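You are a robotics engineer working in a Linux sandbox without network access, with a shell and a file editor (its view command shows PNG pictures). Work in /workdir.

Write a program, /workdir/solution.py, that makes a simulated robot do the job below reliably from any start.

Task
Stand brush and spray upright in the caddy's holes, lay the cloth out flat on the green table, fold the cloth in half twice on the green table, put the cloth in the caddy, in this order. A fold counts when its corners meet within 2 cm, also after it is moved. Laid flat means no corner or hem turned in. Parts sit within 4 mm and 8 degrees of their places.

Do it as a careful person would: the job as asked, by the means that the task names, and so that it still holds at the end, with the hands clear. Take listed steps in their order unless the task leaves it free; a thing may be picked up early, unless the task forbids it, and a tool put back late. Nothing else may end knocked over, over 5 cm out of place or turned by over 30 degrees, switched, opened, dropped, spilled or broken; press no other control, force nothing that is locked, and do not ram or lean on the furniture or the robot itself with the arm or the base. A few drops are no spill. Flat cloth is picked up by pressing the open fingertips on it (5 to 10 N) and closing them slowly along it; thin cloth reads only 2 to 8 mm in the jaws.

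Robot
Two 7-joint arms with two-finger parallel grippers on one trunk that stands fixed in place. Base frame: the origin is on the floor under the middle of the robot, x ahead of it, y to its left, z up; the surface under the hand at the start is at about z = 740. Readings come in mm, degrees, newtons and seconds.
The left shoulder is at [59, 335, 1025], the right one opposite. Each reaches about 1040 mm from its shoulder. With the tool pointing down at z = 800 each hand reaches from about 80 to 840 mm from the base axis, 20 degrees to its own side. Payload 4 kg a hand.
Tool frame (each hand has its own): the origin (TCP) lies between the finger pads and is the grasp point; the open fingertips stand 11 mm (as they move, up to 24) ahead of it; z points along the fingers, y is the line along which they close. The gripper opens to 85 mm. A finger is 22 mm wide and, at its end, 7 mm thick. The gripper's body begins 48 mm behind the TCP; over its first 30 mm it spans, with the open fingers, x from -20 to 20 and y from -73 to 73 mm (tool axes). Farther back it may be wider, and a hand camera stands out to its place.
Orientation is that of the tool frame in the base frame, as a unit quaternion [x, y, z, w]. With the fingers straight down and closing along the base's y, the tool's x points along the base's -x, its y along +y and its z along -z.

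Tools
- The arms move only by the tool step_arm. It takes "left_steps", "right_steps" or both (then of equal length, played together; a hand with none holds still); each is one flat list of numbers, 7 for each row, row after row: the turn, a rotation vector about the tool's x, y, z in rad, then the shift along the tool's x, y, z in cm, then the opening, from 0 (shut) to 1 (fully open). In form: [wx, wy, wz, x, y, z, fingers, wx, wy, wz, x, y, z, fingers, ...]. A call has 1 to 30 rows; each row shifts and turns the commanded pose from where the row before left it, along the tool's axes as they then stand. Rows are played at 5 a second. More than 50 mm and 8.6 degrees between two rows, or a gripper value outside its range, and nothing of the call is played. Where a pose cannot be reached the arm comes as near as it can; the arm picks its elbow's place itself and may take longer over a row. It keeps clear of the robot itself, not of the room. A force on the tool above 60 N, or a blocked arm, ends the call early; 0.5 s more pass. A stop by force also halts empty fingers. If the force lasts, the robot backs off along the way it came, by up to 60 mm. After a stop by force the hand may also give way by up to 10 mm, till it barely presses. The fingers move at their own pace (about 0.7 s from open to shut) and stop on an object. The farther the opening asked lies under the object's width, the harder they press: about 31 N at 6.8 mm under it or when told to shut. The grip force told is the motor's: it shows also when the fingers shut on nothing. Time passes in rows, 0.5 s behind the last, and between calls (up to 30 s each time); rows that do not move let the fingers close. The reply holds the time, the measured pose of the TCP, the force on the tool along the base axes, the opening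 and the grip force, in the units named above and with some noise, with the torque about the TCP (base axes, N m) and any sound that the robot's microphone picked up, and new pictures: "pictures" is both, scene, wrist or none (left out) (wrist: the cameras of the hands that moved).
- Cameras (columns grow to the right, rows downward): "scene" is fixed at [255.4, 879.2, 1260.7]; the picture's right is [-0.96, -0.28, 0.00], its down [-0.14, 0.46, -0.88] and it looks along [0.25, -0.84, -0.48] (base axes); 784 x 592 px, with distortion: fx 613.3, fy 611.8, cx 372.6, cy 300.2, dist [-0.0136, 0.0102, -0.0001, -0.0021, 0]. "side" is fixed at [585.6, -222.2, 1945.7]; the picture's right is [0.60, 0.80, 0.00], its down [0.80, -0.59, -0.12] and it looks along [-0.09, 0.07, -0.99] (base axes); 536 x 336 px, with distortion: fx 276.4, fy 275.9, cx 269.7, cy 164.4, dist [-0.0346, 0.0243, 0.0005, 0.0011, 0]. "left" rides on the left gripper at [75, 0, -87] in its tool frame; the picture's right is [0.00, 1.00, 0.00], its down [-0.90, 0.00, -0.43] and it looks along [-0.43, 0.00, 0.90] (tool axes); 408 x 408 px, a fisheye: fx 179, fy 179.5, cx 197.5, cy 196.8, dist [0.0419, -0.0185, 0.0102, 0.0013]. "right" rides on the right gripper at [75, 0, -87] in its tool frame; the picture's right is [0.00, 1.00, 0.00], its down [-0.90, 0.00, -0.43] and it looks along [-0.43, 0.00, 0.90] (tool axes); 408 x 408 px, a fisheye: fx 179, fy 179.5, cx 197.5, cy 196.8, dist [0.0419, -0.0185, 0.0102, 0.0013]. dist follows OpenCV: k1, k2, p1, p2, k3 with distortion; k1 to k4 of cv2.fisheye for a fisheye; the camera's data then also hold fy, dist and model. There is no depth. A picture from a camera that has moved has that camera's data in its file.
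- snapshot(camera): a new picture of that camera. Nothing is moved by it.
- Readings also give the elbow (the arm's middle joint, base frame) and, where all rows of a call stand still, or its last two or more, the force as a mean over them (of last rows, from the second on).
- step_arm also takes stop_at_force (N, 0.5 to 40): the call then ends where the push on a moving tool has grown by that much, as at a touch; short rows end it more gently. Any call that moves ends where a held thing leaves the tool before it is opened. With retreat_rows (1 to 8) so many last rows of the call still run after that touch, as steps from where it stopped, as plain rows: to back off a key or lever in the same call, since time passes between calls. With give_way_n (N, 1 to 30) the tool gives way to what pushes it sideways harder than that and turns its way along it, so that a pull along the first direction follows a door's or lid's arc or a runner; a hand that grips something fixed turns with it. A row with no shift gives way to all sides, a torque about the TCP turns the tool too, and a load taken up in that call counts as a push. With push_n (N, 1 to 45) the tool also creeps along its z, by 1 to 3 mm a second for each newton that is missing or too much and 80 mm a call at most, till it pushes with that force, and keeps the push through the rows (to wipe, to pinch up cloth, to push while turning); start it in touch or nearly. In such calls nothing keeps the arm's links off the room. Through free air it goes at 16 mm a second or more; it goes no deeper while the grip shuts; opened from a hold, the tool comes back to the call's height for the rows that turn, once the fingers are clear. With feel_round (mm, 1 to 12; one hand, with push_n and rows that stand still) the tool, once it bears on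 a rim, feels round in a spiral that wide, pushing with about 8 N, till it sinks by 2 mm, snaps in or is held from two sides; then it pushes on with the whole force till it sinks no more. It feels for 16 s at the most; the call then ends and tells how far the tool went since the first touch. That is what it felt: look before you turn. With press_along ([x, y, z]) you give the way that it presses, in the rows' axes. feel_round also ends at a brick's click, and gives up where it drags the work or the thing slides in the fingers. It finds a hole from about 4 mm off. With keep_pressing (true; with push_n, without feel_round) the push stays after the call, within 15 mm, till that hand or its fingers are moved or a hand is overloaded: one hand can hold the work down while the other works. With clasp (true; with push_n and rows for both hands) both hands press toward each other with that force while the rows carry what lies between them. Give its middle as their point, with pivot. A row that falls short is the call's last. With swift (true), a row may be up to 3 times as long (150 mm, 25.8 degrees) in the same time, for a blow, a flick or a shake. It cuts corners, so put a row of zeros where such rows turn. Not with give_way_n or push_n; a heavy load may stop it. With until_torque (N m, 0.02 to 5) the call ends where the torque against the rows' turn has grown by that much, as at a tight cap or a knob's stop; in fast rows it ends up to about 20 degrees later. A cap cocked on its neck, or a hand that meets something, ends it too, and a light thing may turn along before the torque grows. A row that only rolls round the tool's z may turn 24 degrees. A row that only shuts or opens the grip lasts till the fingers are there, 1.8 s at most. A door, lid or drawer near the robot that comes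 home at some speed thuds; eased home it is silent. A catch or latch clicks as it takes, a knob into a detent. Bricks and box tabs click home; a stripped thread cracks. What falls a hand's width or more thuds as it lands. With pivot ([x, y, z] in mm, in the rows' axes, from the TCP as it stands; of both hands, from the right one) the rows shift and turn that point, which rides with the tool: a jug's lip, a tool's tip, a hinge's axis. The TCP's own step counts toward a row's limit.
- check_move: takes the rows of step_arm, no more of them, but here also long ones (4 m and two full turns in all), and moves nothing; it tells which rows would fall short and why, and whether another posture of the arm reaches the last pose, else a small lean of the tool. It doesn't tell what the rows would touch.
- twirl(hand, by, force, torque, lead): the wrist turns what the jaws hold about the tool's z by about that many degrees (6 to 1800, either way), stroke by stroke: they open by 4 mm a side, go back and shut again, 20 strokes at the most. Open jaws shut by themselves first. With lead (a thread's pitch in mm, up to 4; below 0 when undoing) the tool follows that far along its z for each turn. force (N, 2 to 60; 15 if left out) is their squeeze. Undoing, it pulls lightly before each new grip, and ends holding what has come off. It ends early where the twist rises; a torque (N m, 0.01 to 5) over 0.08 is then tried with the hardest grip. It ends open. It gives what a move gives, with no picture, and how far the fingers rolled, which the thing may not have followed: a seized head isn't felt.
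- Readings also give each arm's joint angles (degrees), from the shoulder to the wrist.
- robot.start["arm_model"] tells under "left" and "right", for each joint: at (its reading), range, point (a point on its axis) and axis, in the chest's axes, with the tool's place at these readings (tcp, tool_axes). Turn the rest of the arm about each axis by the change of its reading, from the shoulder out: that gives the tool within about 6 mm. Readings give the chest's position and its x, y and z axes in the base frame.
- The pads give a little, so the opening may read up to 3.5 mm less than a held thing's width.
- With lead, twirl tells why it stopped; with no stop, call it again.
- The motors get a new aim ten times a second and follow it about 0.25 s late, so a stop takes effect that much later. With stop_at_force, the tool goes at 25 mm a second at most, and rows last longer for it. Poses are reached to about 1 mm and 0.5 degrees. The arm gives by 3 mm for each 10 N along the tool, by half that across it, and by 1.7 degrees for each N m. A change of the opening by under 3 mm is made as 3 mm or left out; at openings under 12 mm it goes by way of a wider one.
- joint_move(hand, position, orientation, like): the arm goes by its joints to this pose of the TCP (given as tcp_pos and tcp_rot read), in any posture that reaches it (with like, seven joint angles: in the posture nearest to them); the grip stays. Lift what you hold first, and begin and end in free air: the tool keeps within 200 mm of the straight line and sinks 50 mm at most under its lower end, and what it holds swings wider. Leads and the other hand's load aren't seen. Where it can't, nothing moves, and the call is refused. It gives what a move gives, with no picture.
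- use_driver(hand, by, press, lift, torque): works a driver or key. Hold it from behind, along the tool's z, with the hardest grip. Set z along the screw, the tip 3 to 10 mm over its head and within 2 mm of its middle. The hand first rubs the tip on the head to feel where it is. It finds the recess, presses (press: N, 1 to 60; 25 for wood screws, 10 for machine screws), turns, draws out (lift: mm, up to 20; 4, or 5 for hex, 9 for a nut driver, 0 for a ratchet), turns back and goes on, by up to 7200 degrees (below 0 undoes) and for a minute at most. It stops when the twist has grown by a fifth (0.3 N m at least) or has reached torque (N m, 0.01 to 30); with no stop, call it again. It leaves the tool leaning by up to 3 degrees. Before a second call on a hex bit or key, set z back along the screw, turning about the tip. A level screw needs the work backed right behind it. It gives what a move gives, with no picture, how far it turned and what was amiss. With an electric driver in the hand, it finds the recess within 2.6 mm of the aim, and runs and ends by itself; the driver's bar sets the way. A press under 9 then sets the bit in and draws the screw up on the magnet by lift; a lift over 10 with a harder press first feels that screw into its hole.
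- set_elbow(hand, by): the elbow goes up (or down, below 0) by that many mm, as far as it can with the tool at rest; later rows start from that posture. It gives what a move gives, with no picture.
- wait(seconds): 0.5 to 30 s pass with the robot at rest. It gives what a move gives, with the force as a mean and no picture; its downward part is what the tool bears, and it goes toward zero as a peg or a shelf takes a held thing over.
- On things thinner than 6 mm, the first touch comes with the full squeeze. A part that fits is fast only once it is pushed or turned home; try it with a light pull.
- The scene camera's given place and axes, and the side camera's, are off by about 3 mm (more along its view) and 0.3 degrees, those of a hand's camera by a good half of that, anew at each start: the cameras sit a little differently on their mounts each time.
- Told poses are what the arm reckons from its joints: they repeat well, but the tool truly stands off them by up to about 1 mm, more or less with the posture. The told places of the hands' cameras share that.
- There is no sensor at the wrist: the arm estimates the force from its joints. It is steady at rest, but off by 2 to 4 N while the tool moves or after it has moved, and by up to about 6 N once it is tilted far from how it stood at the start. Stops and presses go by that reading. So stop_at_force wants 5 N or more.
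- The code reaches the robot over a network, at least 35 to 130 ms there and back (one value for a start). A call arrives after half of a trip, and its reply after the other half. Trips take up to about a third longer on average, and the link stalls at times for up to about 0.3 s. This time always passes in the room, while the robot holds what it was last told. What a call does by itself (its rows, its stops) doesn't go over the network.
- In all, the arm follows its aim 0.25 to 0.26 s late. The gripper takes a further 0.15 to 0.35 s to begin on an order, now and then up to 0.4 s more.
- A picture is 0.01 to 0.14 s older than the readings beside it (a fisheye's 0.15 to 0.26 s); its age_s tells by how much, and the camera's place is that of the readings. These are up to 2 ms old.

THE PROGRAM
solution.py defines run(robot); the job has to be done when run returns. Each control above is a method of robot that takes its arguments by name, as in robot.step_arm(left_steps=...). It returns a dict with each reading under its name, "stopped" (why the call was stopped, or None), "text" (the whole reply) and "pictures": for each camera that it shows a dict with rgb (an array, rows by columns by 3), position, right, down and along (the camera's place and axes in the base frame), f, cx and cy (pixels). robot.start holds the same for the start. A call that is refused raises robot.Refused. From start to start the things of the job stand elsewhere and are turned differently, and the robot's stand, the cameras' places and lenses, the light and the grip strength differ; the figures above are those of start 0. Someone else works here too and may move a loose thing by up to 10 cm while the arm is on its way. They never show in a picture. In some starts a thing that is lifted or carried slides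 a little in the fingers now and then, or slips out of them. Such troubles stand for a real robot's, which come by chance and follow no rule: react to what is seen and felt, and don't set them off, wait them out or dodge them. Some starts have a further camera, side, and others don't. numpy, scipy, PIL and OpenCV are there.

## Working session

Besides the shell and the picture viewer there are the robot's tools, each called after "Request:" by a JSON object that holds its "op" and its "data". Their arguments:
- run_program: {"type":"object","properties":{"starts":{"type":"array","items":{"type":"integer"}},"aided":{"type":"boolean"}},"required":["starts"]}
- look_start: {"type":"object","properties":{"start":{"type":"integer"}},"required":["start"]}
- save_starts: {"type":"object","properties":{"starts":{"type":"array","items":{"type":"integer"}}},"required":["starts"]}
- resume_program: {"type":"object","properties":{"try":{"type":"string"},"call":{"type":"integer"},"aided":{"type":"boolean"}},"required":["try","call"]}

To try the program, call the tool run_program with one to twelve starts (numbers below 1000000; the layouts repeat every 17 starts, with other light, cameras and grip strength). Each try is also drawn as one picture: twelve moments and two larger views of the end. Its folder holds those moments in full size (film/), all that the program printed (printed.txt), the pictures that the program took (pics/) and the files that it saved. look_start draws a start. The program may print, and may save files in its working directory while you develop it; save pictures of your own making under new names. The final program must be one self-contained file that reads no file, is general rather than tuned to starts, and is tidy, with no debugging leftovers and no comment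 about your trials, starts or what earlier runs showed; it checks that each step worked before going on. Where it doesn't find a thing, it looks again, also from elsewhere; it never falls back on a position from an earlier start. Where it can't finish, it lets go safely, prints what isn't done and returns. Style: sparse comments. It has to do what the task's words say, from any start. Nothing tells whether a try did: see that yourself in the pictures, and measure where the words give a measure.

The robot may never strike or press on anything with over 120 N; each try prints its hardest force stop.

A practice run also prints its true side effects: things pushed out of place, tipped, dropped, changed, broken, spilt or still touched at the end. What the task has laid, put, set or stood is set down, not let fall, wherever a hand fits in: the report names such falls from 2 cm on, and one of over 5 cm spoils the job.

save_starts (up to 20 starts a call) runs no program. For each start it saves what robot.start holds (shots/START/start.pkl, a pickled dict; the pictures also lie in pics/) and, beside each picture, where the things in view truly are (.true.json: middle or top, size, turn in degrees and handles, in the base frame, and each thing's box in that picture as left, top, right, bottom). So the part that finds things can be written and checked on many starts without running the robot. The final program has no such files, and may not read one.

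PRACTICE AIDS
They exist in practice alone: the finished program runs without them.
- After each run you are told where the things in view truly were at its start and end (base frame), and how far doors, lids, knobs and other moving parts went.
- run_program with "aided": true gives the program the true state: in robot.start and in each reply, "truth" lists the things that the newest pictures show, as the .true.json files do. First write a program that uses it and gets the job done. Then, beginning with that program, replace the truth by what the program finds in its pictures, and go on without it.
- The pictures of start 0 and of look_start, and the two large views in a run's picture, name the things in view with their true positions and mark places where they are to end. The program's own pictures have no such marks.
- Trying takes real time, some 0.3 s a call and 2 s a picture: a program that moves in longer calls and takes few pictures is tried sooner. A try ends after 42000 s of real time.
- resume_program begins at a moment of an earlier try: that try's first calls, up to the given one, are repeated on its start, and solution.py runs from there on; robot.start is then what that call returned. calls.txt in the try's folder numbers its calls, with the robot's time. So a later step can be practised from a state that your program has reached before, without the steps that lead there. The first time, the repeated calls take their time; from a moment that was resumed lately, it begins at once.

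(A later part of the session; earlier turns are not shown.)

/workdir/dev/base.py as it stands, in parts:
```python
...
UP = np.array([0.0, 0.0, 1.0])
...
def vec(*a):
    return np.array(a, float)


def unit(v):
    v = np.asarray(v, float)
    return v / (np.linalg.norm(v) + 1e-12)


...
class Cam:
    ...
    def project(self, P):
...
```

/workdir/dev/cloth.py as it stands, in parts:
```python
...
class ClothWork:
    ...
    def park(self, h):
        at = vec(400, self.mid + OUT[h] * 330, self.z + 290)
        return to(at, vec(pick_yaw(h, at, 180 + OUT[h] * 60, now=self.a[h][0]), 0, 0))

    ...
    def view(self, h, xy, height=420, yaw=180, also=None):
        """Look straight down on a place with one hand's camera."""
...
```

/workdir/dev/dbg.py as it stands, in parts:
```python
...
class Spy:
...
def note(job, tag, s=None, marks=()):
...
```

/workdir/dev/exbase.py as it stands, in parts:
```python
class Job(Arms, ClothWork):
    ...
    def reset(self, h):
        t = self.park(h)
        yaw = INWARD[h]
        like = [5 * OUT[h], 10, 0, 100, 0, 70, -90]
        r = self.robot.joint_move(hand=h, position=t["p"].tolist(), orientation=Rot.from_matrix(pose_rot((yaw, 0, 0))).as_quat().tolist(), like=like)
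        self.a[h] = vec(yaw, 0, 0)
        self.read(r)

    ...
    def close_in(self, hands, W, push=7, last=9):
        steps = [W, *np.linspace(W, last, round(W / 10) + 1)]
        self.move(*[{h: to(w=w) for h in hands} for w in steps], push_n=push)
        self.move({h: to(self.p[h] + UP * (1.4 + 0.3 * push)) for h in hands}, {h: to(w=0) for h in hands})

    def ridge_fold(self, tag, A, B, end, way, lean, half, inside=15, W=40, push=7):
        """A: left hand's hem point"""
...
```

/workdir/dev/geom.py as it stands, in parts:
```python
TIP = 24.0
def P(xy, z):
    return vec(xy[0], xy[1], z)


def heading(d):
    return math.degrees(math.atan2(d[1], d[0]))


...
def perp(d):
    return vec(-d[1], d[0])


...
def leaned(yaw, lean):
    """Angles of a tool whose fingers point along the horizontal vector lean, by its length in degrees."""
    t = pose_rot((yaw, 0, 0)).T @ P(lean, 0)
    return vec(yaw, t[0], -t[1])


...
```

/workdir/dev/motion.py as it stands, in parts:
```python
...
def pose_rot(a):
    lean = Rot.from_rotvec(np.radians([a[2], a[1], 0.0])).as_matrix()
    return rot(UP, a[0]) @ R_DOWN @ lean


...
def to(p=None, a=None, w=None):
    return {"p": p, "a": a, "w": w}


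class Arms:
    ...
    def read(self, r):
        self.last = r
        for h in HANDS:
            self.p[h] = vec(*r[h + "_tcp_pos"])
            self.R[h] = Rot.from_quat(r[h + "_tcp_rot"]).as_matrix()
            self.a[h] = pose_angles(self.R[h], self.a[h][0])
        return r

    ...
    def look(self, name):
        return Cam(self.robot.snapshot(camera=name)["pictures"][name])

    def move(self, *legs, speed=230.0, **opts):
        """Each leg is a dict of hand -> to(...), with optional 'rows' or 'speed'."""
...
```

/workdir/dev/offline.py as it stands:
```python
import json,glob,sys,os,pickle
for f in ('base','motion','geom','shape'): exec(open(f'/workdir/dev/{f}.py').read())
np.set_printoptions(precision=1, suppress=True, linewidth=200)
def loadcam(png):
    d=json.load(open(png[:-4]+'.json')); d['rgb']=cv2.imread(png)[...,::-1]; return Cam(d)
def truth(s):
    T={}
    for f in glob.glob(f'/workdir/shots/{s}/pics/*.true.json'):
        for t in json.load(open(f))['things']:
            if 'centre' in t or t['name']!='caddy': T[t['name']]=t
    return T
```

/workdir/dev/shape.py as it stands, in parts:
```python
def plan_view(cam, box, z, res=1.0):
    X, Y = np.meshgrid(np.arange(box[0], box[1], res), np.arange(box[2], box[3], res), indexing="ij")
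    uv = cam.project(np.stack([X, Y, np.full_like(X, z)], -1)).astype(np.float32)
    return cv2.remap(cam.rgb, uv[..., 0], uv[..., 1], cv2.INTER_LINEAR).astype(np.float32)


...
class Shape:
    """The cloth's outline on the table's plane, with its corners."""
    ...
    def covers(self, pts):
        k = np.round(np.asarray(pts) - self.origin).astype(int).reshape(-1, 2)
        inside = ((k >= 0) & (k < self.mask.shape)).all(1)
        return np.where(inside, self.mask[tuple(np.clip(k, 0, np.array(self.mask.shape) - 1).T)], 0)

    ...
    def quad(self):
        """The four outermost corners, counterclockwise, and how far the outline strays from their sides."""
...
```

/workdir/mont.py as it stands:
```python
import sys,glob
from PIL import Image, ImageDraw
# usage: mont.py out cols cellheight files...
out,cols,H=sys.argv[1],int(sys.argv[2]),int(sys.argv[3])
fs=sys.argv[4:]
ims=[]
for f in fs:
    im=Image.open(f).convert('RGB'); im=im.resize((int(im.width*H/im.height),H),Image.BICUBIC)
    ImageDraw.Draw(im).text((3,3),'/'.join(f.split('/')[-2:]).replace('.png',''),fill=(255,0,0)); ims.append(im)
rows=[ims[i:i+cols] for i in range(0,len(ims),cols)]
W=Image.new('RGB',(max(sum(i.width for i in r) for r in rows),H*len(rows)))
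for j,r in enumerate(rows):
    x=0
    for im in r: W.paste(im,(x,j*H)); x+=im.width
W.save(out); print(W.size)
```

View /tmp/m1.png

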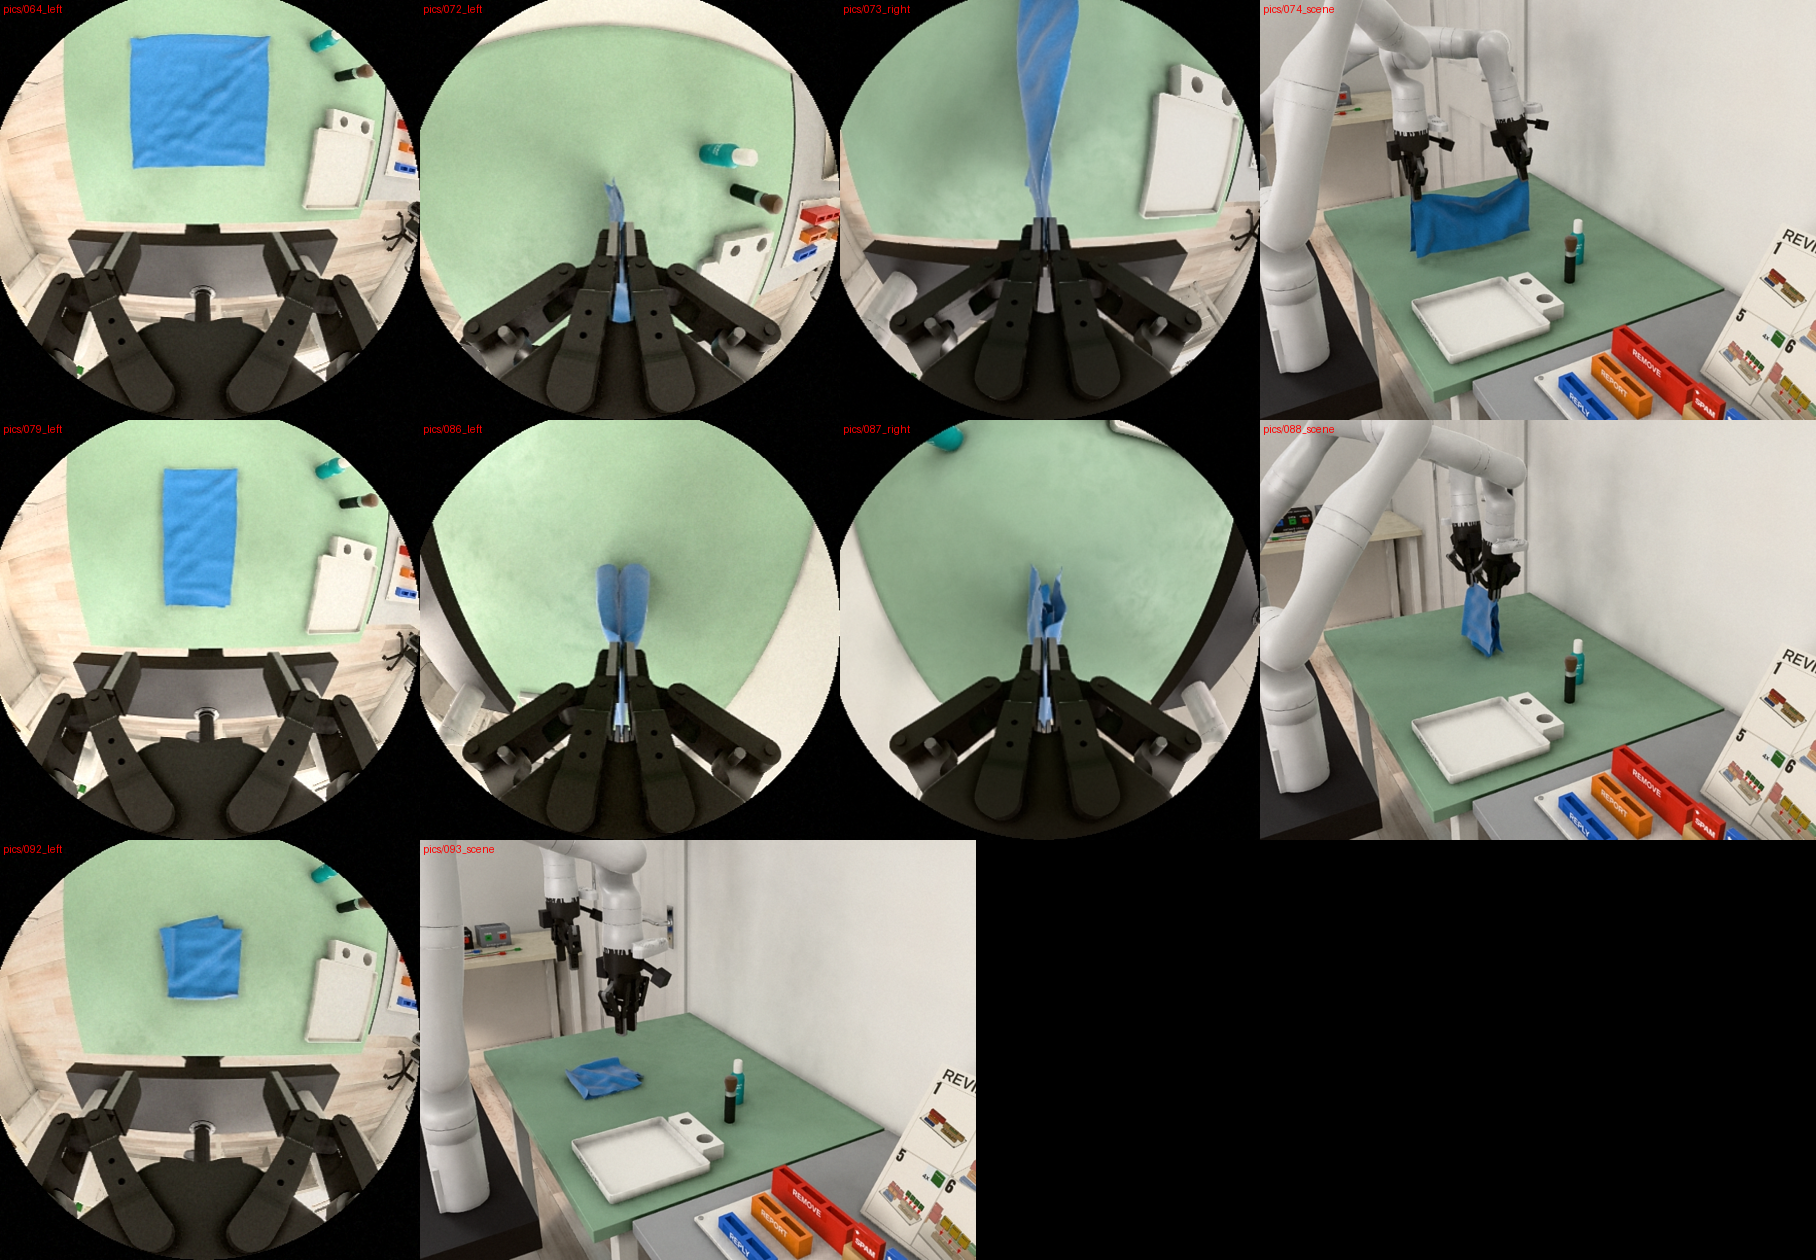

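```bash
cd /workdir && cat > dev/e4.py <<'EOF'


def run(robot):
    robot = Spy(robot)
    self = job = Job(robot, (585, -90))
    N = int(_os.getcwd().split("/")[-1][:3])
    s = Shape(Cam(robot.start["pictures"]["left"]), job.box, 741.5)
    job.reset("right")
    pts, _ = s.quad()
    by = sorted(pts, key=lambda p: p[0])
    near, far = (by[0] + by[1]) / 2, (by[2] + by[3]) / 2
    s = job.ridge_fold("fold1", far, near, vec(520, 90), 1, 0, 155)
    h = "right"
    tests = [[(0.22, 70, 7, 10, 15), (0.8, 40, 20, 10, 15), (0.5, 85, 15, 0, 20)], [(0.22, 40, 7, 32, 12), (0.8, 60, 30, 0, 15), (0.5, 60, 3, 0, 15)]][N % 2]
    self.move({"left": self.park("left")})
    for t, W, push, lean, inside in tests:
        pts, _ = s.quad()
        a, b = sorted(sorted(pts, key=lambda p: p[1])[:2], key=lambda p: p[0])
        v = unit(b - a); u = perp(v)
        g = a + (b - a) * t
        while not s.covers(g)[0]: g = g + u
        while s.covers(g)[0]: g = g - u
        g = g + u * inside
        yaw = heading(u)
        ang = leaned(yaw, u * lean)
        at = lambda z, w=None: to(P(g, self.z + z + 11 * math.sin(math.radians(lean))) - TIP * pose_rot(ang)[:, 2], ang, w)
        self.move({h: at(50, W)}, {h: at(4 - 12 * (W / 85) ** 3), "speed": 150})
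        job.look(h); note(job, "before")
        job.close_in([h], W, push, 12)
        job.look(h); note(job, f"W{W}p{push}l{lean}")
        p = self.p[h].copy()
        self.move({h: to(p + UP * 45)})
        job.look(h); note(job, "lifted")
        self.move({h: to(p + UP * 2)}, {h: to(w=W)}, {"rows": 1}, {h: to(p + UP * 45)})
        s = job.view(h, vec(520, 10), 330, 135)
EOF
./mk.sh base.py motion.py geom.py shape.py cloth.py dbg.py exbase.py e4.py
```

```text
ok
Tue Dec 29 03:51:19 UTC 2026
```

Request:
{"op": "resume_program", "data": {"try": "007_start16", "call": 46, "aided": true}}

```text
start 16: the program ran to its end; ended at 203 s after 43 calls; force stops 0; side effects: none; picture: runs/011_start16/film.png
truly, at the start (base frame, mm): dusting brush middle [644.0, -338.0, 797.0], turned 18.0 degrees; screen spray middle [710.0, -269.0, 796.0], turned -138.0 degrees; cloth middle [408.0, 136.0, 763.0], its own corners [[513.0, 99.0, 741.0], [435.0, 92.0, 742.0], [324.0, 124.0, 745.0], [481.0, 103.0, 762.0]], 19% lying open; green table top [585.0, -90.0, 740.0], turned -90.0 degrees; caddy top [395.0, -380.0, 744.0], turned -90.0 degrees; caddy middle [420.0, -380.0, 757.0], turned -90.0 degrees
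truly, at the end (base frame, mm): dusting brush middle [644.0, -338.0, 797.0], turned 18.0 degrees; screen spray middle [710.0, -269.0, 796.0], turned -138.0 degrees; cloth middle [531.0, -6.0, 746.0], its own corners [[646.0, -83.0, 746.0], [441.0, -114.0, 747.0], [415.0, -106.0, 741.0], [662.0, -72.0, 742.0]], 45% lying open; green table top [585.0, -90.0, 740.0], turned -90.0 degrees; caddy top [395.0, -380.0, 744.0], turned -90.0 degrees
```

Request:
{"op": "resume_program", "data": {"try": "007_start16", "call": 46, "aided": true}}

```text
start 16: the program ran to its end; ended at 231 s after 43 calls; force stops 0; side effects: none; picture: runs/012_start16/film.png
truly, at the start (base frame, mm): dusting brush middle [644.0, -338.0, 797.0], turned 18.0 degrees; screen spray middle [710.0, -269.0, 796.0], turned -138.0 degrees; cloth middle [408.0, 136.0, 763.0], its own corners [[513.0, 99.0, 741.0], [435.0, 92.0, 742.0], [324.0, 124.0, 745.0], [481.0, 103.0, 762.0]], 19% lying open; green table top [585.0, -90.0, 740.0], turned -90.0 degrees; caddy top [395.0, -380.0, 744.0], turned -90.0 degrees; caddy middle [420.0, -380.0, 757.0], turned -90.0 degrees
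truly, at the end (base frame, mm): dusting brush middle [644.0, -338.0, 797.0], turned 18.0 degrees; screen spray middle [710.0, -269.0, 796.0], turned -138.0 degrees; cloth middle [512.0, -9.0, 744.0], its own corners [[650.0, -96.0, 756.0], [375.0, -90.0, 751.0], [361.0, -76.0, 741.0], [649.0, -95.0, 741.0]], 48% lying open; green table top [585.0, -90.0, 740.0], turned -90.0 degrees; caddy top [395.0, -380.0, 744.0], turned -90.0 degrees
```

```bash
cd /workdir; for r in 011 012; do ls -l --time-style=full-iso runs/${r}_start16/solution.py runs/${r}_start16/log.txt; tail -n +12 runs/${r}_start16/log.txt | cut -c1-160; done
```

```text
-rw-r--r-- 1 agent agent  5168 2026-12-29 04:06:30.941789941 +0000 runs/011_start16/log.txt
-rw-r--r-- 1 agent agent 38436 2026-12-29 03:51:41.038644637 +0000 runs/011_start16/solution.py
  #13 t=153.4  | l [399.5, 330.8, 1031.4] F[-1.6, -0.5, -1.7] w85.3 g0.1 j[6, 6, 7, 103, 0, 71, -59]
  #14 t=156.0  | r [429.9, -56.1, 768.9] F[-1.6, 1.5, 1.5] w38.5 g0.2 j[-5, 48, -30, 118, -47, 12, -60]
== 03 before call=15 t=156.0 real=396 true [[675, -58, 751], [361, -55, 744], [354, -43, 741], [670, -52, 741]] top 757.0 open 0.5
  #16 t=158.6 {'push_n': 7} | r [431.3, -52.9, 768.2] F[-1.1, 0.3, 10.6] w9.7 g0.6 j[-5, 49, -31, 118, -47, 10, -60]
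  #17 t=164.5  | r [430.0, -53.5, 768.6] F[-1.9, 1.0, 1.1] w2.5 g14.9 j[-4, 48, -30, 118, -47, 11, -60]
== 04 W40p7l32 call=18 t=164.5 real=501 true [[661, -70, 751], [382, -60, 750], [351, -42, 741], [657, -63, 741]] top 755.0 open 0.49
  #19 t=165.4  | r [429.7, -53.1, 813.4] F[-0.4, 1.0, 1.0] w2.5 g15.2 j[-1, 40, -26, 118, -46, 20, -66]
== 05 lifted call=20 t=165.4 real=512 true [[658, -72, 750], [416, -57, 742], [348, -42, 741], [657, -63, 741]] top 800.0 open 0.49
  #21 t=167.5  | r [431.0, -53.9, 813.9] F[-1.7, 0.9, 1.1] w40.3 g0.0 j[-1, 40, -25, 118, -47, 20, -65]
  #22 t=169.7  | r [463.7, 66.1, 982.7] F[0.6, -0.3, 0.9] w85.0 g0.0 j[44, 38, -1, 64, 1, 79, -90]
  #24 t=172.4  | r [597.8, -51.3, 763.8] F[0.3, 0.3, 1.4] w60.5 g0.0 j[32, 56, 10, 70, -10, 54, -117]
== 06 before call=25 t=172.4 real=552 true [[657, -71, 749], [373, -61, 746], [344, -39, 741], [657, -62, 741]] top 755.0 open 0.5
  #26 t=177.8 {'push_n': 30} | r [605.6, -47.1, 766.2] F[-4.2, -2.3, 43.5] w13.3 g4.1 j[32, 56, 10, 70, -11, 53, -117]
  #27 t=183.6  | r [605.2, -47.7, 766.6] F[0.2, -0.9, 29.8] w4.0 g7.9 j[32, 56, 10, 70, -11, 54, -116]
== 07 W60p30l0 call=28 t=183.6 real=731 true [[627, -70, 750], [406, -83, 746], [375, -64, 741], [628, -67, 741]] top 767.0 open 0.46
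  #29 t=184.5  | r [598.3, -50.6, 788.4] F[0.1, -0.6, -1.6] w4.0 g7.6 j[33, 55, 11, 69, -10, 57, -117]
== 08 lifted call=30 t=184.5 real=742 true [[618, -78, 753], [403, -82, 747], [373, -63, 741], [630, -72, 741]] top 789.0 open 0.46
  #31 t=186.9  | r [605.9, -47.9, 813.1] F[0.0, 0.4, 0.9] w60.5 g0.1 j[33, 54, 11, 66, -10, 62, -117]
  #32 t=188.9  | r [463.9, 66.1, 984.0] F[0.6, 0.1, 1.0] w85.3 g0.0 j[45, 38, 0, 64, 0, 78, -89]
  #34 t=191.4  | r [520.6, -54.0, 762.6] F[0.9, 1.0, 1.3] w60.8 g0.0 j[36, 49, 9, 87, -10, 44, -113]
== 09 before call=35 t=191.4 real=778 true [[649, -76, 746], [404, -82, 746], [373, -63, 741], [666, -66, 741]] top 769.0 open 0.48
  #36 t=194.6 {'push_n': 3} | r [521.5, -53.2, 767.2] F[0.1, 0.7, 4.2] w10.8 g0.0 j[36, 49, 9, 87, -10, 45, -113]
  #37 t=196.8  | r [520.7, -54.1, 767.7] F[0.3, 0.6, 1.7] w4.0 g45.2 j[36, 49, 9, 87, -10, 45, -113]
== 10 W60p3l0 call=38 t=196.8 real=841 true [[642, -85, 747], [446, -101, 745], [410, -90, 741], [659, -75, 742]] top 768.0 open 0.45
  #39 t=197.7  | r [520.9, -54.6, 812.7] F[0.1, 0.6, -0.8] w4.0 g44.6 j[36, 45, 10, 86, -10, 51, -113]
== 11 lifted call=40 t=197.7 real=855 true [[619, -96, 747], [473, -109, 744], [436, -105, 741], [637, -87, 742]] top 812.0 open 0.41
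  #41 t=200.8  | r [520.2, -53.7, 811.7] F[0.1, 1.0, 1.5] w60.1 g0.1 j[37, 45, 10, 86, -10, 50, -113]
  #42 t=202.7  | r [464.2, 66.6, 983.4] F[-0.2, 0.5, 0.2] w85.3 g0.1 j[45, 38, 1, 64, 0, 78, -89]
-rw-r--r-- 1 agent agent  5273 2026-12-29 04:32:09.857720830 +0000 runs/012_start16/log.txt
-rw-r--r-- 1 agent agent 38436 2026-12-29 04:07:35.615497686 +0000 runs/012_start16/solution.py
  #13 t=153.5  | l [398.7, 330.2, 1028.3] F[-0.8, -1.1, -2.3] w85.3 g0.0 j[6, 6, 7, 104, -1, 70, -58]
  #14 t=156.1  | r [430.1, -42.4, 762.0] F[-0.2, 0.6, 0.4] w70.6 g0.1 j[27, 42, -7, 108, -8, 25, -116]
== 03 before call=15 t=156.1 real=371 true [[674, -61, 749], [360, -55, 747], [353, -41, 741], [668, -54, 741]] top 757.0 open 0.5
  #16 t=160.2 {'push_n': 7} | r [432.0, -42.9, 767.7] F[0.0, 0.7, 8.3] w9.7 g0.6 j[27, 41, -7, 108, -8, 25, -116]
  #17 t=162.0  | r [430.0, -44.0, 768.2] F[0.1, 1.3, 1.8] w3.6 g45.0 j[27, 41, -7, 108, -8, 26, -116]
== 04 W70p7l10 call=18 t=162.0 real=445 true [[636, -93, 748], [393, -59, 741], [384, -53, 742], [632, -84, 741]] top 772.0 open 0.46
  #19 t=162.9  | r [430.1, -43.6, 812.6] F[-0.7, 1.2, 0.5] w3.6 g44.9 j[28, 36, -6, 107, -9, 32, -117]
== 05 lifted call=20 t=162.9 real=460 true [[620, -98, 748], [415, -55, 753], [433, -49, 741], [617, -89, 741]] top 816.0 open 0.41
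  #21 t=165.4  | r [429.6, -44.7, 813.4] F[-0.2, 0.3, 0.6] w69.8 g0.1 j[28, 36, -6, 107, -10, 32, -116]
  #22 t=167.4  | r [463.5, 67.5, 982.2] F[-0.8, 0.0, 0.2] w82.8 g0.0 j[39, 39, -12, 64, 7, 78, -94]
  #24 t=170.1  | r [584.8, -69.8, 768.6] F[-0.4, 0.0, 1.8] w40.3 g0.0 j[19, 52, -4, 81, -8, 43, -111]
== 06 before call=25 t=170.1 real=503 true [[639, -88, 748], [367, -65, 744], [374, -62, 741], [636, -79, 741]] top 769.0 open 0.47
  #26 t=173.2 {'push_n': 20} | r [587.1, -65.2, 767.8] F[-2.5, -0.2, 19.7] w11.5 g4.0 j[19, 52, -4, 81, -8, 42, -111]
  #27 t=175.0  | r [586.1, -66.6, 767.7] F[-0.4, 0.0, 8.9] w7.9 g32.9 j[20, 52, -4, 81, -9, 42, -111]
== 07 W40p20l10 call=28 t=175.0 real=562 true [[619, -86, 755], [360, -68, 746], [366, -63, 741], [622, -78, 741]] top 761.0 open 0.46
  #29 t=176.1  | r [584.8, -68.0, 807.7] F[0.4, -0.1, 1.2] w7.6 g31.7 j[20, 48, -4, 80, -9, 47, -112]
== 08 lifted call=30 t=176.1 real=576 true [[603, -91, 755], [363, -71, 752], [365, -64, 741], [583, -78, 744]] top 797.0 open 0.44
  #31 t=178.2  | r [585.6, -66.1, 813.2] F[0.6, -1.0, 1.3] w39.6 g0.1 j[20, 48, -3, 80, -9, 48, -111]
  #32 t=180.2  | r [463.7, 66.3, 982.8] F[0.6, -0.4, 0.4] w85.3 g0.1 j[39, 39, -11, 64, 7, 79, -94]
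  #34 t=182.8  | r [502.1, -55.5, 755.5] F[-0.1, 0.1, 1.8] w85.3 g0.0 j[32, 48, 1, 91, -2, 41, -124]
== 09 before call=35 t=182.8 real=614 true [[639, -92, 754], [362, -69, 747], [366, -64, 741], [639, -85, 741]] top 759.0 open 0.47
  #36 t=219.5 {'push_n': 15} | r [504.5, -53.5, 739.4] F[0.2, 0.6, 15.0] w72.4 g13.1 j[33, 50, 2, 91, -2, 39, -124]
  #37 t=225.3  | r [504.9, -53.6, 748.5] F[-2.3, -1.3, 18.8] w61.9 g16.9 j[33, 49, 2, 91, -2, 40, -124]
== 10 W85p15l0 call=38 t=225.3 real=1408 true [[598, -112, 753], [416, -98, 750], [403, -88, 741], [600, -106, 741]] top 777.0 open 0.41
  #39 t=226.7  | r [501.6, -54.9, 782.9] F[0.0, -0.3, 1.8] w3.6 g30.1 j[33, 46, 2, 90, -2, 44, -124] stopped in row 1 (right hand): the held thing left the tool
== 11 lifted call=40 t=226.7 real=1431 true [[600, -113, 755], [412, -100, 748], [399, -89, 741], [602, -108, 741]] top 788.0 open 0.42
  #41 t=229.1  | r [504.7, -54.1, 793.2] F[0.8, 0.2, 0.4] w85.3 g0.0 j[33, 45, 3, 89, -3, 46, -123]
  #42 t=231.3  | r [463.3, 67.6, 982.8] F[0.2, -0.1, 0.5] w85.3 g0.1 j[40, 38, -9, 64, 6, 78, -93]
```

```bash
cd /workdir && python3 - <<'EOF'
import glob,cv2,numpy as np
ims=[]
for r in ('011','012'):
    fs=sorted(glob.glob(f'runs/{r}_start16/pics/*right.png'))[1:]
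    for i in range(3):
        for f in fs[4*i+1:4*i+3]:
            im=cv2.imread(f)[100:330,85:315]; im=cv2.resize(im,(300,300),interpolation=cv2.INTER_CUBIC); ims.append(im)
cv2.imwrite('/tmp/m1.png',np.vstack([np.hstack(ims[:6]),np.hstack(ims[6:])]))
EOF
```

```text
(no output)
```

View /tmp/m1.png

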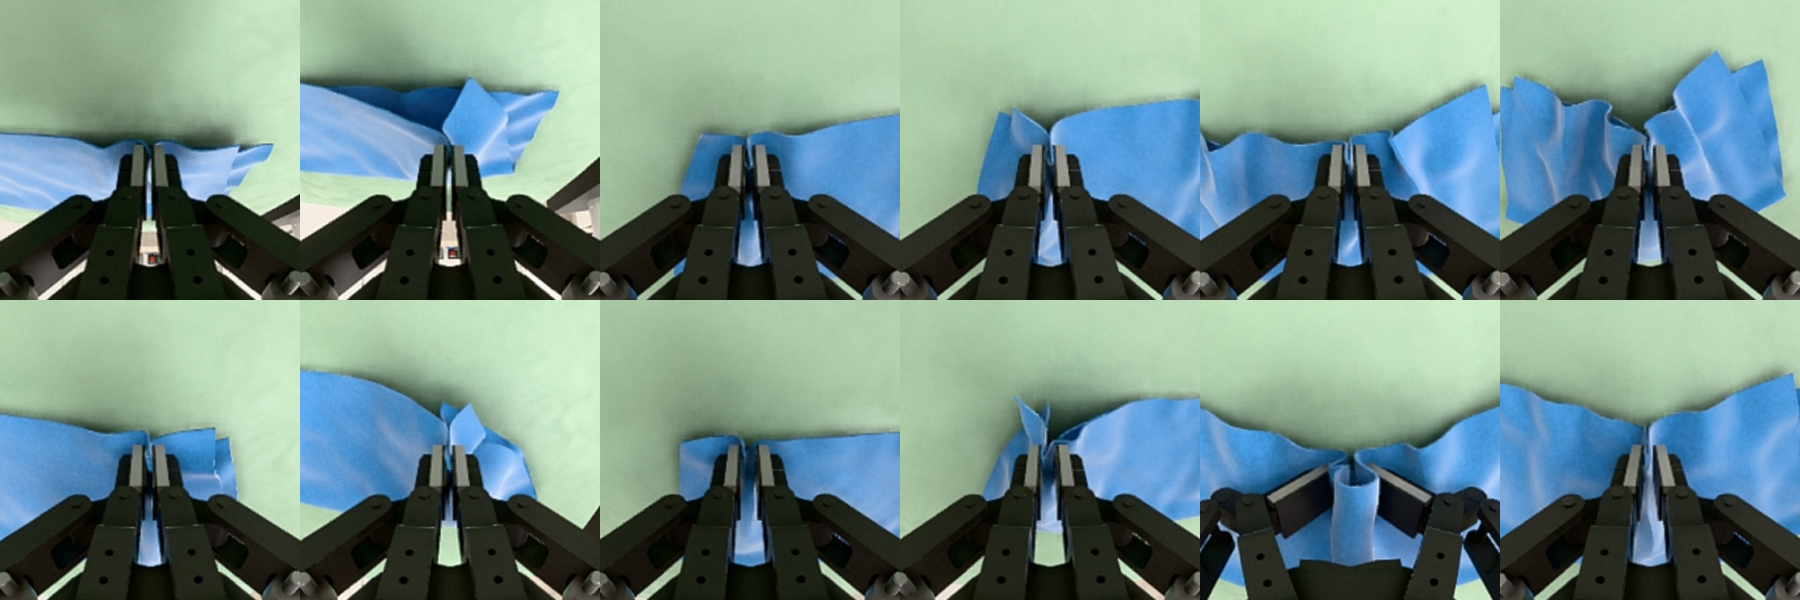

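```bash
cd /workdir && grep -l "held thing" runs/*/log.txt | tr '\n' ' '; echo; for f in runs/00[457]*/log.txt; do grep -H "held thing" $f | cut -c1-60 | sed 's/|.*//'; done; grep -n "#3[0-9] " runs/007_start14/log.txt | cut -c1-250; grep -n -B2 "held thing" runs/007_start{7,8,10}/log.txt | cut -c1-270; python3 mont.py /tmp/m1.png 3 450 runs/007_start14/film/{08,09,10,11}*.png $(ls runs/007_start14/pics/*.png | tail -2)
```

```text
runs/005_start14/log.txt runs/005_start4/log.txt runs/005_start6/log.txt runs/007_start10/log.txt runs/007_start7/log.txt runs/007_start8/log.txt runs/012_start16/log.txt 
runs/005_start14/log.txt:  #34 t=87.9  
runs/005_start4/log.txt:  #17 t=38.9  
runs/005_start6/log.txt:  #33 t=78.8  
runs/007_start10/log.txt:  #6 t=17.4  
runs/007_start7/log.txt:  #46 t=104.8  
runs/007_start8/log.txt:  #40 t=89.7  
34:  #30 t=68.3 {'push_n': 7} | r [484.5, -16.1, 764.8] F[-0.7, 0.1, 6.5] w4.8 g1.1 j[29, 49, -12, 88, 13, 44, -62]
35:  #31 t=69.8  | r [484.0, -17.2, 764.9] F[-0.3, 0.8, 2.4] w2.5 g23.0 j[29, 49, -12, 88, 13, 44, -62]
36:  #32 t=72.6  | l [299.7, 115.4, 1073.3] F[1.0, -1.2, -0.1] w2.0 g22.7 j[43, 2, 1, 100, 0, 78, -87] | r [297.9, -117.0, 1073.3] F[0.2, 0.5, -0.3] w2.5 g23.0 j[30, 2, -12, 100, 0, 78, -87]
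37:  #33 t=74.2 {'stop_at_force': 5} | l [300.0, 127.9, 1074.2] F[0.8, -2.7, -1.2] w2.0 g22.8 j[42, 0, 2, 101, 0, 78, -85] | r [299.9, -128.6, 1074.1] F[-0.5, 4.1, 0.9] w2.5 g22.5 j[29, 1, -11, 100, 0, 78, -85] stopped in row 5 (right hand): the forc
39:  #34 t=78.0  | l [675.2, 126.2, 768.1] F[0.5, 0.8, 3.9] w2.0 g22.9 j[21, 62, 6, 56, -6, 63, -60] | r [674.0, -126.1, 767.6] F[-1.4, 0.6, 1.5] w2.5 g22.7 j[17, 62, -2, 56, 2, 62, -65]
40:  #35 t=80.1  | l [673.7, 126.2, 826.9] F[0.0, 0.5, 0.0] w30.0 g0.0 j[21, 57, 7, 54, -6, 69, -60] | r [674.2, -125.9, 827.8] F[0.6, 0.5, 0.0] w30.5 g0.0 j[17, 58, -2, 54, 2, 69, -64]
41:  #36 t=83.3  | l [371.7, 1.0, 1074.2] F[-1.1, 0.6, -0.1] w85.1 g0.1 j[42, 20, -6, 77, 2, 83, -48] | r [400.6, -327.6, 1030.8] F[-0.6, 1.2, -0.1] w30.5 g0.1 j[1, 6, 1, 103, 0, 71, -60]
42:  #38 t=85.9  | l [161.8, 37.6, 1112.3] F[-0.3, 1.5, -0.4] w85.1 g0.1 j[55, 0, -16, 94, 0, 86, -70]
runs/007_start7/log.txt-53-  #44 t=100.0  | l [474.4, 2.9, 765.9] F[-1.9, -1.6, 0.3] w1.6 g41.1 j[31, 49, -11, 89, 12, 43, -43]
runs/007_start7/log.txt-54-  #45 t=103.0  | l [300.5, 115.1, 1074.2] F[-2.6, -2.2, -0.2] w0.0 g40.5 j[35, 2, -7, 99, 0, 79, -87] | r [299.1, -115.9, 1073.9] F[-0.3, 0.3, -1.4] w1.9 g40.7 j[-24, 31, -101, 98, -150, -88, 55]
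runs/007_start7/log.txt:55:  #46 t=104.8  | r [443.0, -111.8, 858.3] F[-1.0, 0.9, -0.5] w1.9 g40.9 j[-10, 54, -72, 102, -125, -68, 56] stopped in row 7 (left hand): the held thing left the tool; the commanded pose is now the measured one
--
runs/007_start8/log.txt-43-  #38 t=84.9  | l [399.0, 330.0, 1030.3] F[2.1, -3.0, -1.2] w41.5 g3.1 j[12, 6, 14, 104, -1, 71, -58]
runs/007_start8/log.txt-44-  #39 t=88.2  | r [443.5, -87.9, 804.0] F[-5.1, 29.5, 22.1] w2.0 g36.0 j[8, 42, -35, 106, -146, -40, 3]
runs/007_start8/log.txt:45:  #40 t=89.7  | r [442.0, -109.8, 820.1] F[-0.5, 0.5, 0.2] w29.9 g0.0 j[7, 40, -34, 105, -149, -45, 4] stopped in row 4 (left hand): the held thing left the tool; the commanded pose is now the measured one
--
runs/007_start10/log.txt-6-  #4 t=10.2 {'push_n': 7} | l [450.6, 151.7, 767.5] F[0.7, 1.0, 7.8] w9.3 g5.1 j[16, 41, -12, 109, 16, 32, -28]
runs/007_start10/log.txt-7-  #5 t=16.1  | l [450.2, 151.4, 768.6] F[1.0, -0.2, 2.0] w8.1 g2.6 j[16, 41, -13, 109, 16, 32, -28]
runs/007_start10/log.txt:8:  #6 t=17.4  | l [476.5, 124.2, 909.9] F[0.2, -1.0, -0.5] w0.0 g7.8 j[19, 29, -10, 94, 6, 57, -42] | r [444.2, -298.9, 1013.2] F[0.9, -1.5, -1.9] w85.2 g0.1 j[-23, 16, -35, 97, 10, 70, -87] stopped in row 4 (left hand): the held thing left the
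(2160, 900)
```

View /tmp/m1.png

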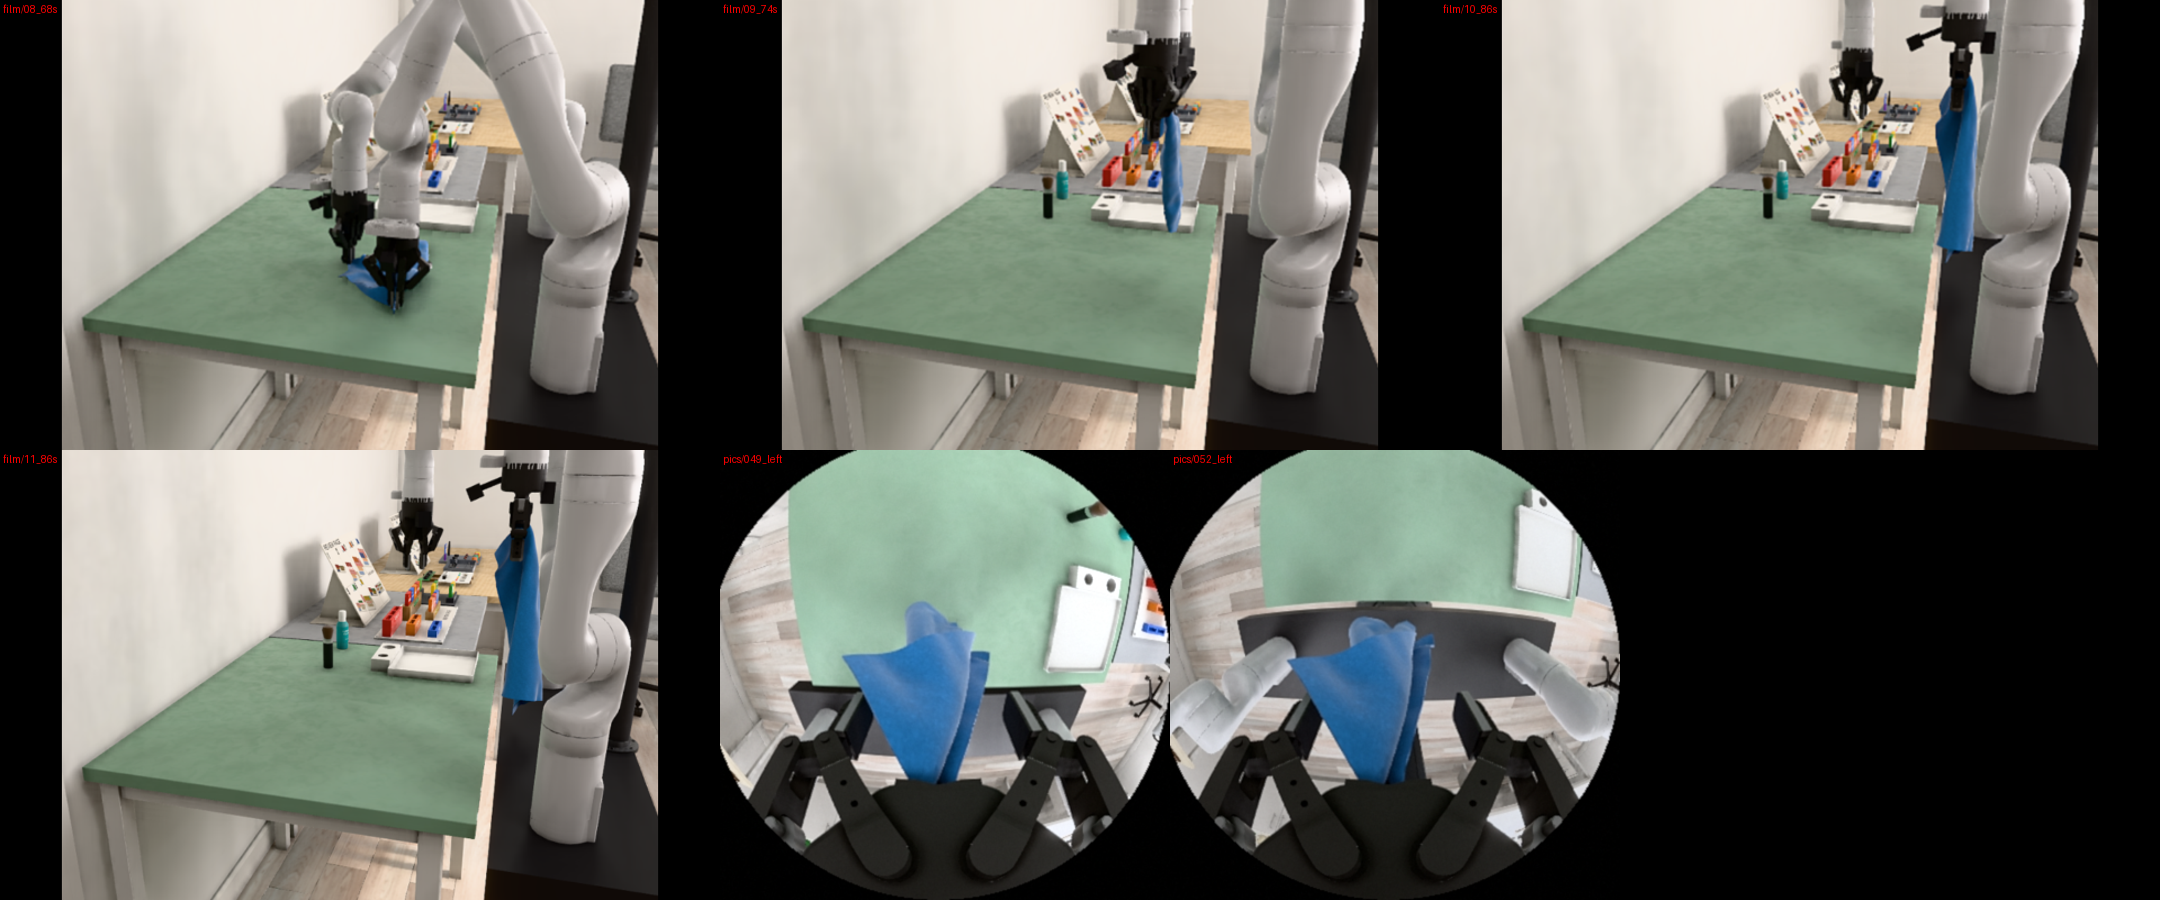

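```bash
cd /workdir && cat > /tmp/c.py <<'EOF'
exec(open('/workdir/dev/offline.py').read())
ims=[]
for f,tc in (('runs/008_start16/pics/073_right.png',(585,-90)),('runs/010_start16/pics/073_right.png',(585,-90)),('runs/008_start16/pics/063_left.png',(585,-90))):
    cam=loadcam(f); print(cam.p)
    im=plan_view(cam,(tc[0]-120,tc[0]+0,tc[1]-410,tc[1]-170),774,0.4)
    ims.append(im[...,::-1].astype(np.uint8))
top=np.vstack(ims)
T=truth(16); out=[]
for f in ('runs/008_start16/pics/073_right.png','runs/008_start16/pics/074_scene.png'):
  cam=loadcam(f)
  for n in ('dusting brush','screen spray'):
    c=np.array(T[n]['centre']); side=perp(unit((c-cam.p)[:2]))
    S,Z=np.meshgrid(np.arange(-30,30,1/6),np.arange(875,725,-1/6))
    pts=np.concatenate([c[:2]+S[...,None]*side,Z[...,None]],-1); uv=cam.project(pts).astype(np.float32)
    im=cv2.remap(cam.rgb,uv[...,0],uv[...,1],cv2.INTER_CUBIC)[...,::-1].copy()
    for z in range(740,870,10): cv2.line(im,(0,(875-z)*6),(15,(875-z)*6),(0,0,255)); cv2.putText(im,str(z-740),(16,(875-z)*6+4),0,0.4,(0,0,255))
    for s_ in range(-20,21,10): cv2.line(im,(180+s_*6,0),(180+s_*6,15),(0,0,255))
    out.append(im)
cv2.imwrite('/tmp/m1.png',np.hstack([top]+out))
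EOF
python3 /tmp/c.py
```

```text
[ 545.8 -205.5 1027.2]
[ 449.4  -99.5 1021.4]
[ 493.5   -1.6 1160.8]
```

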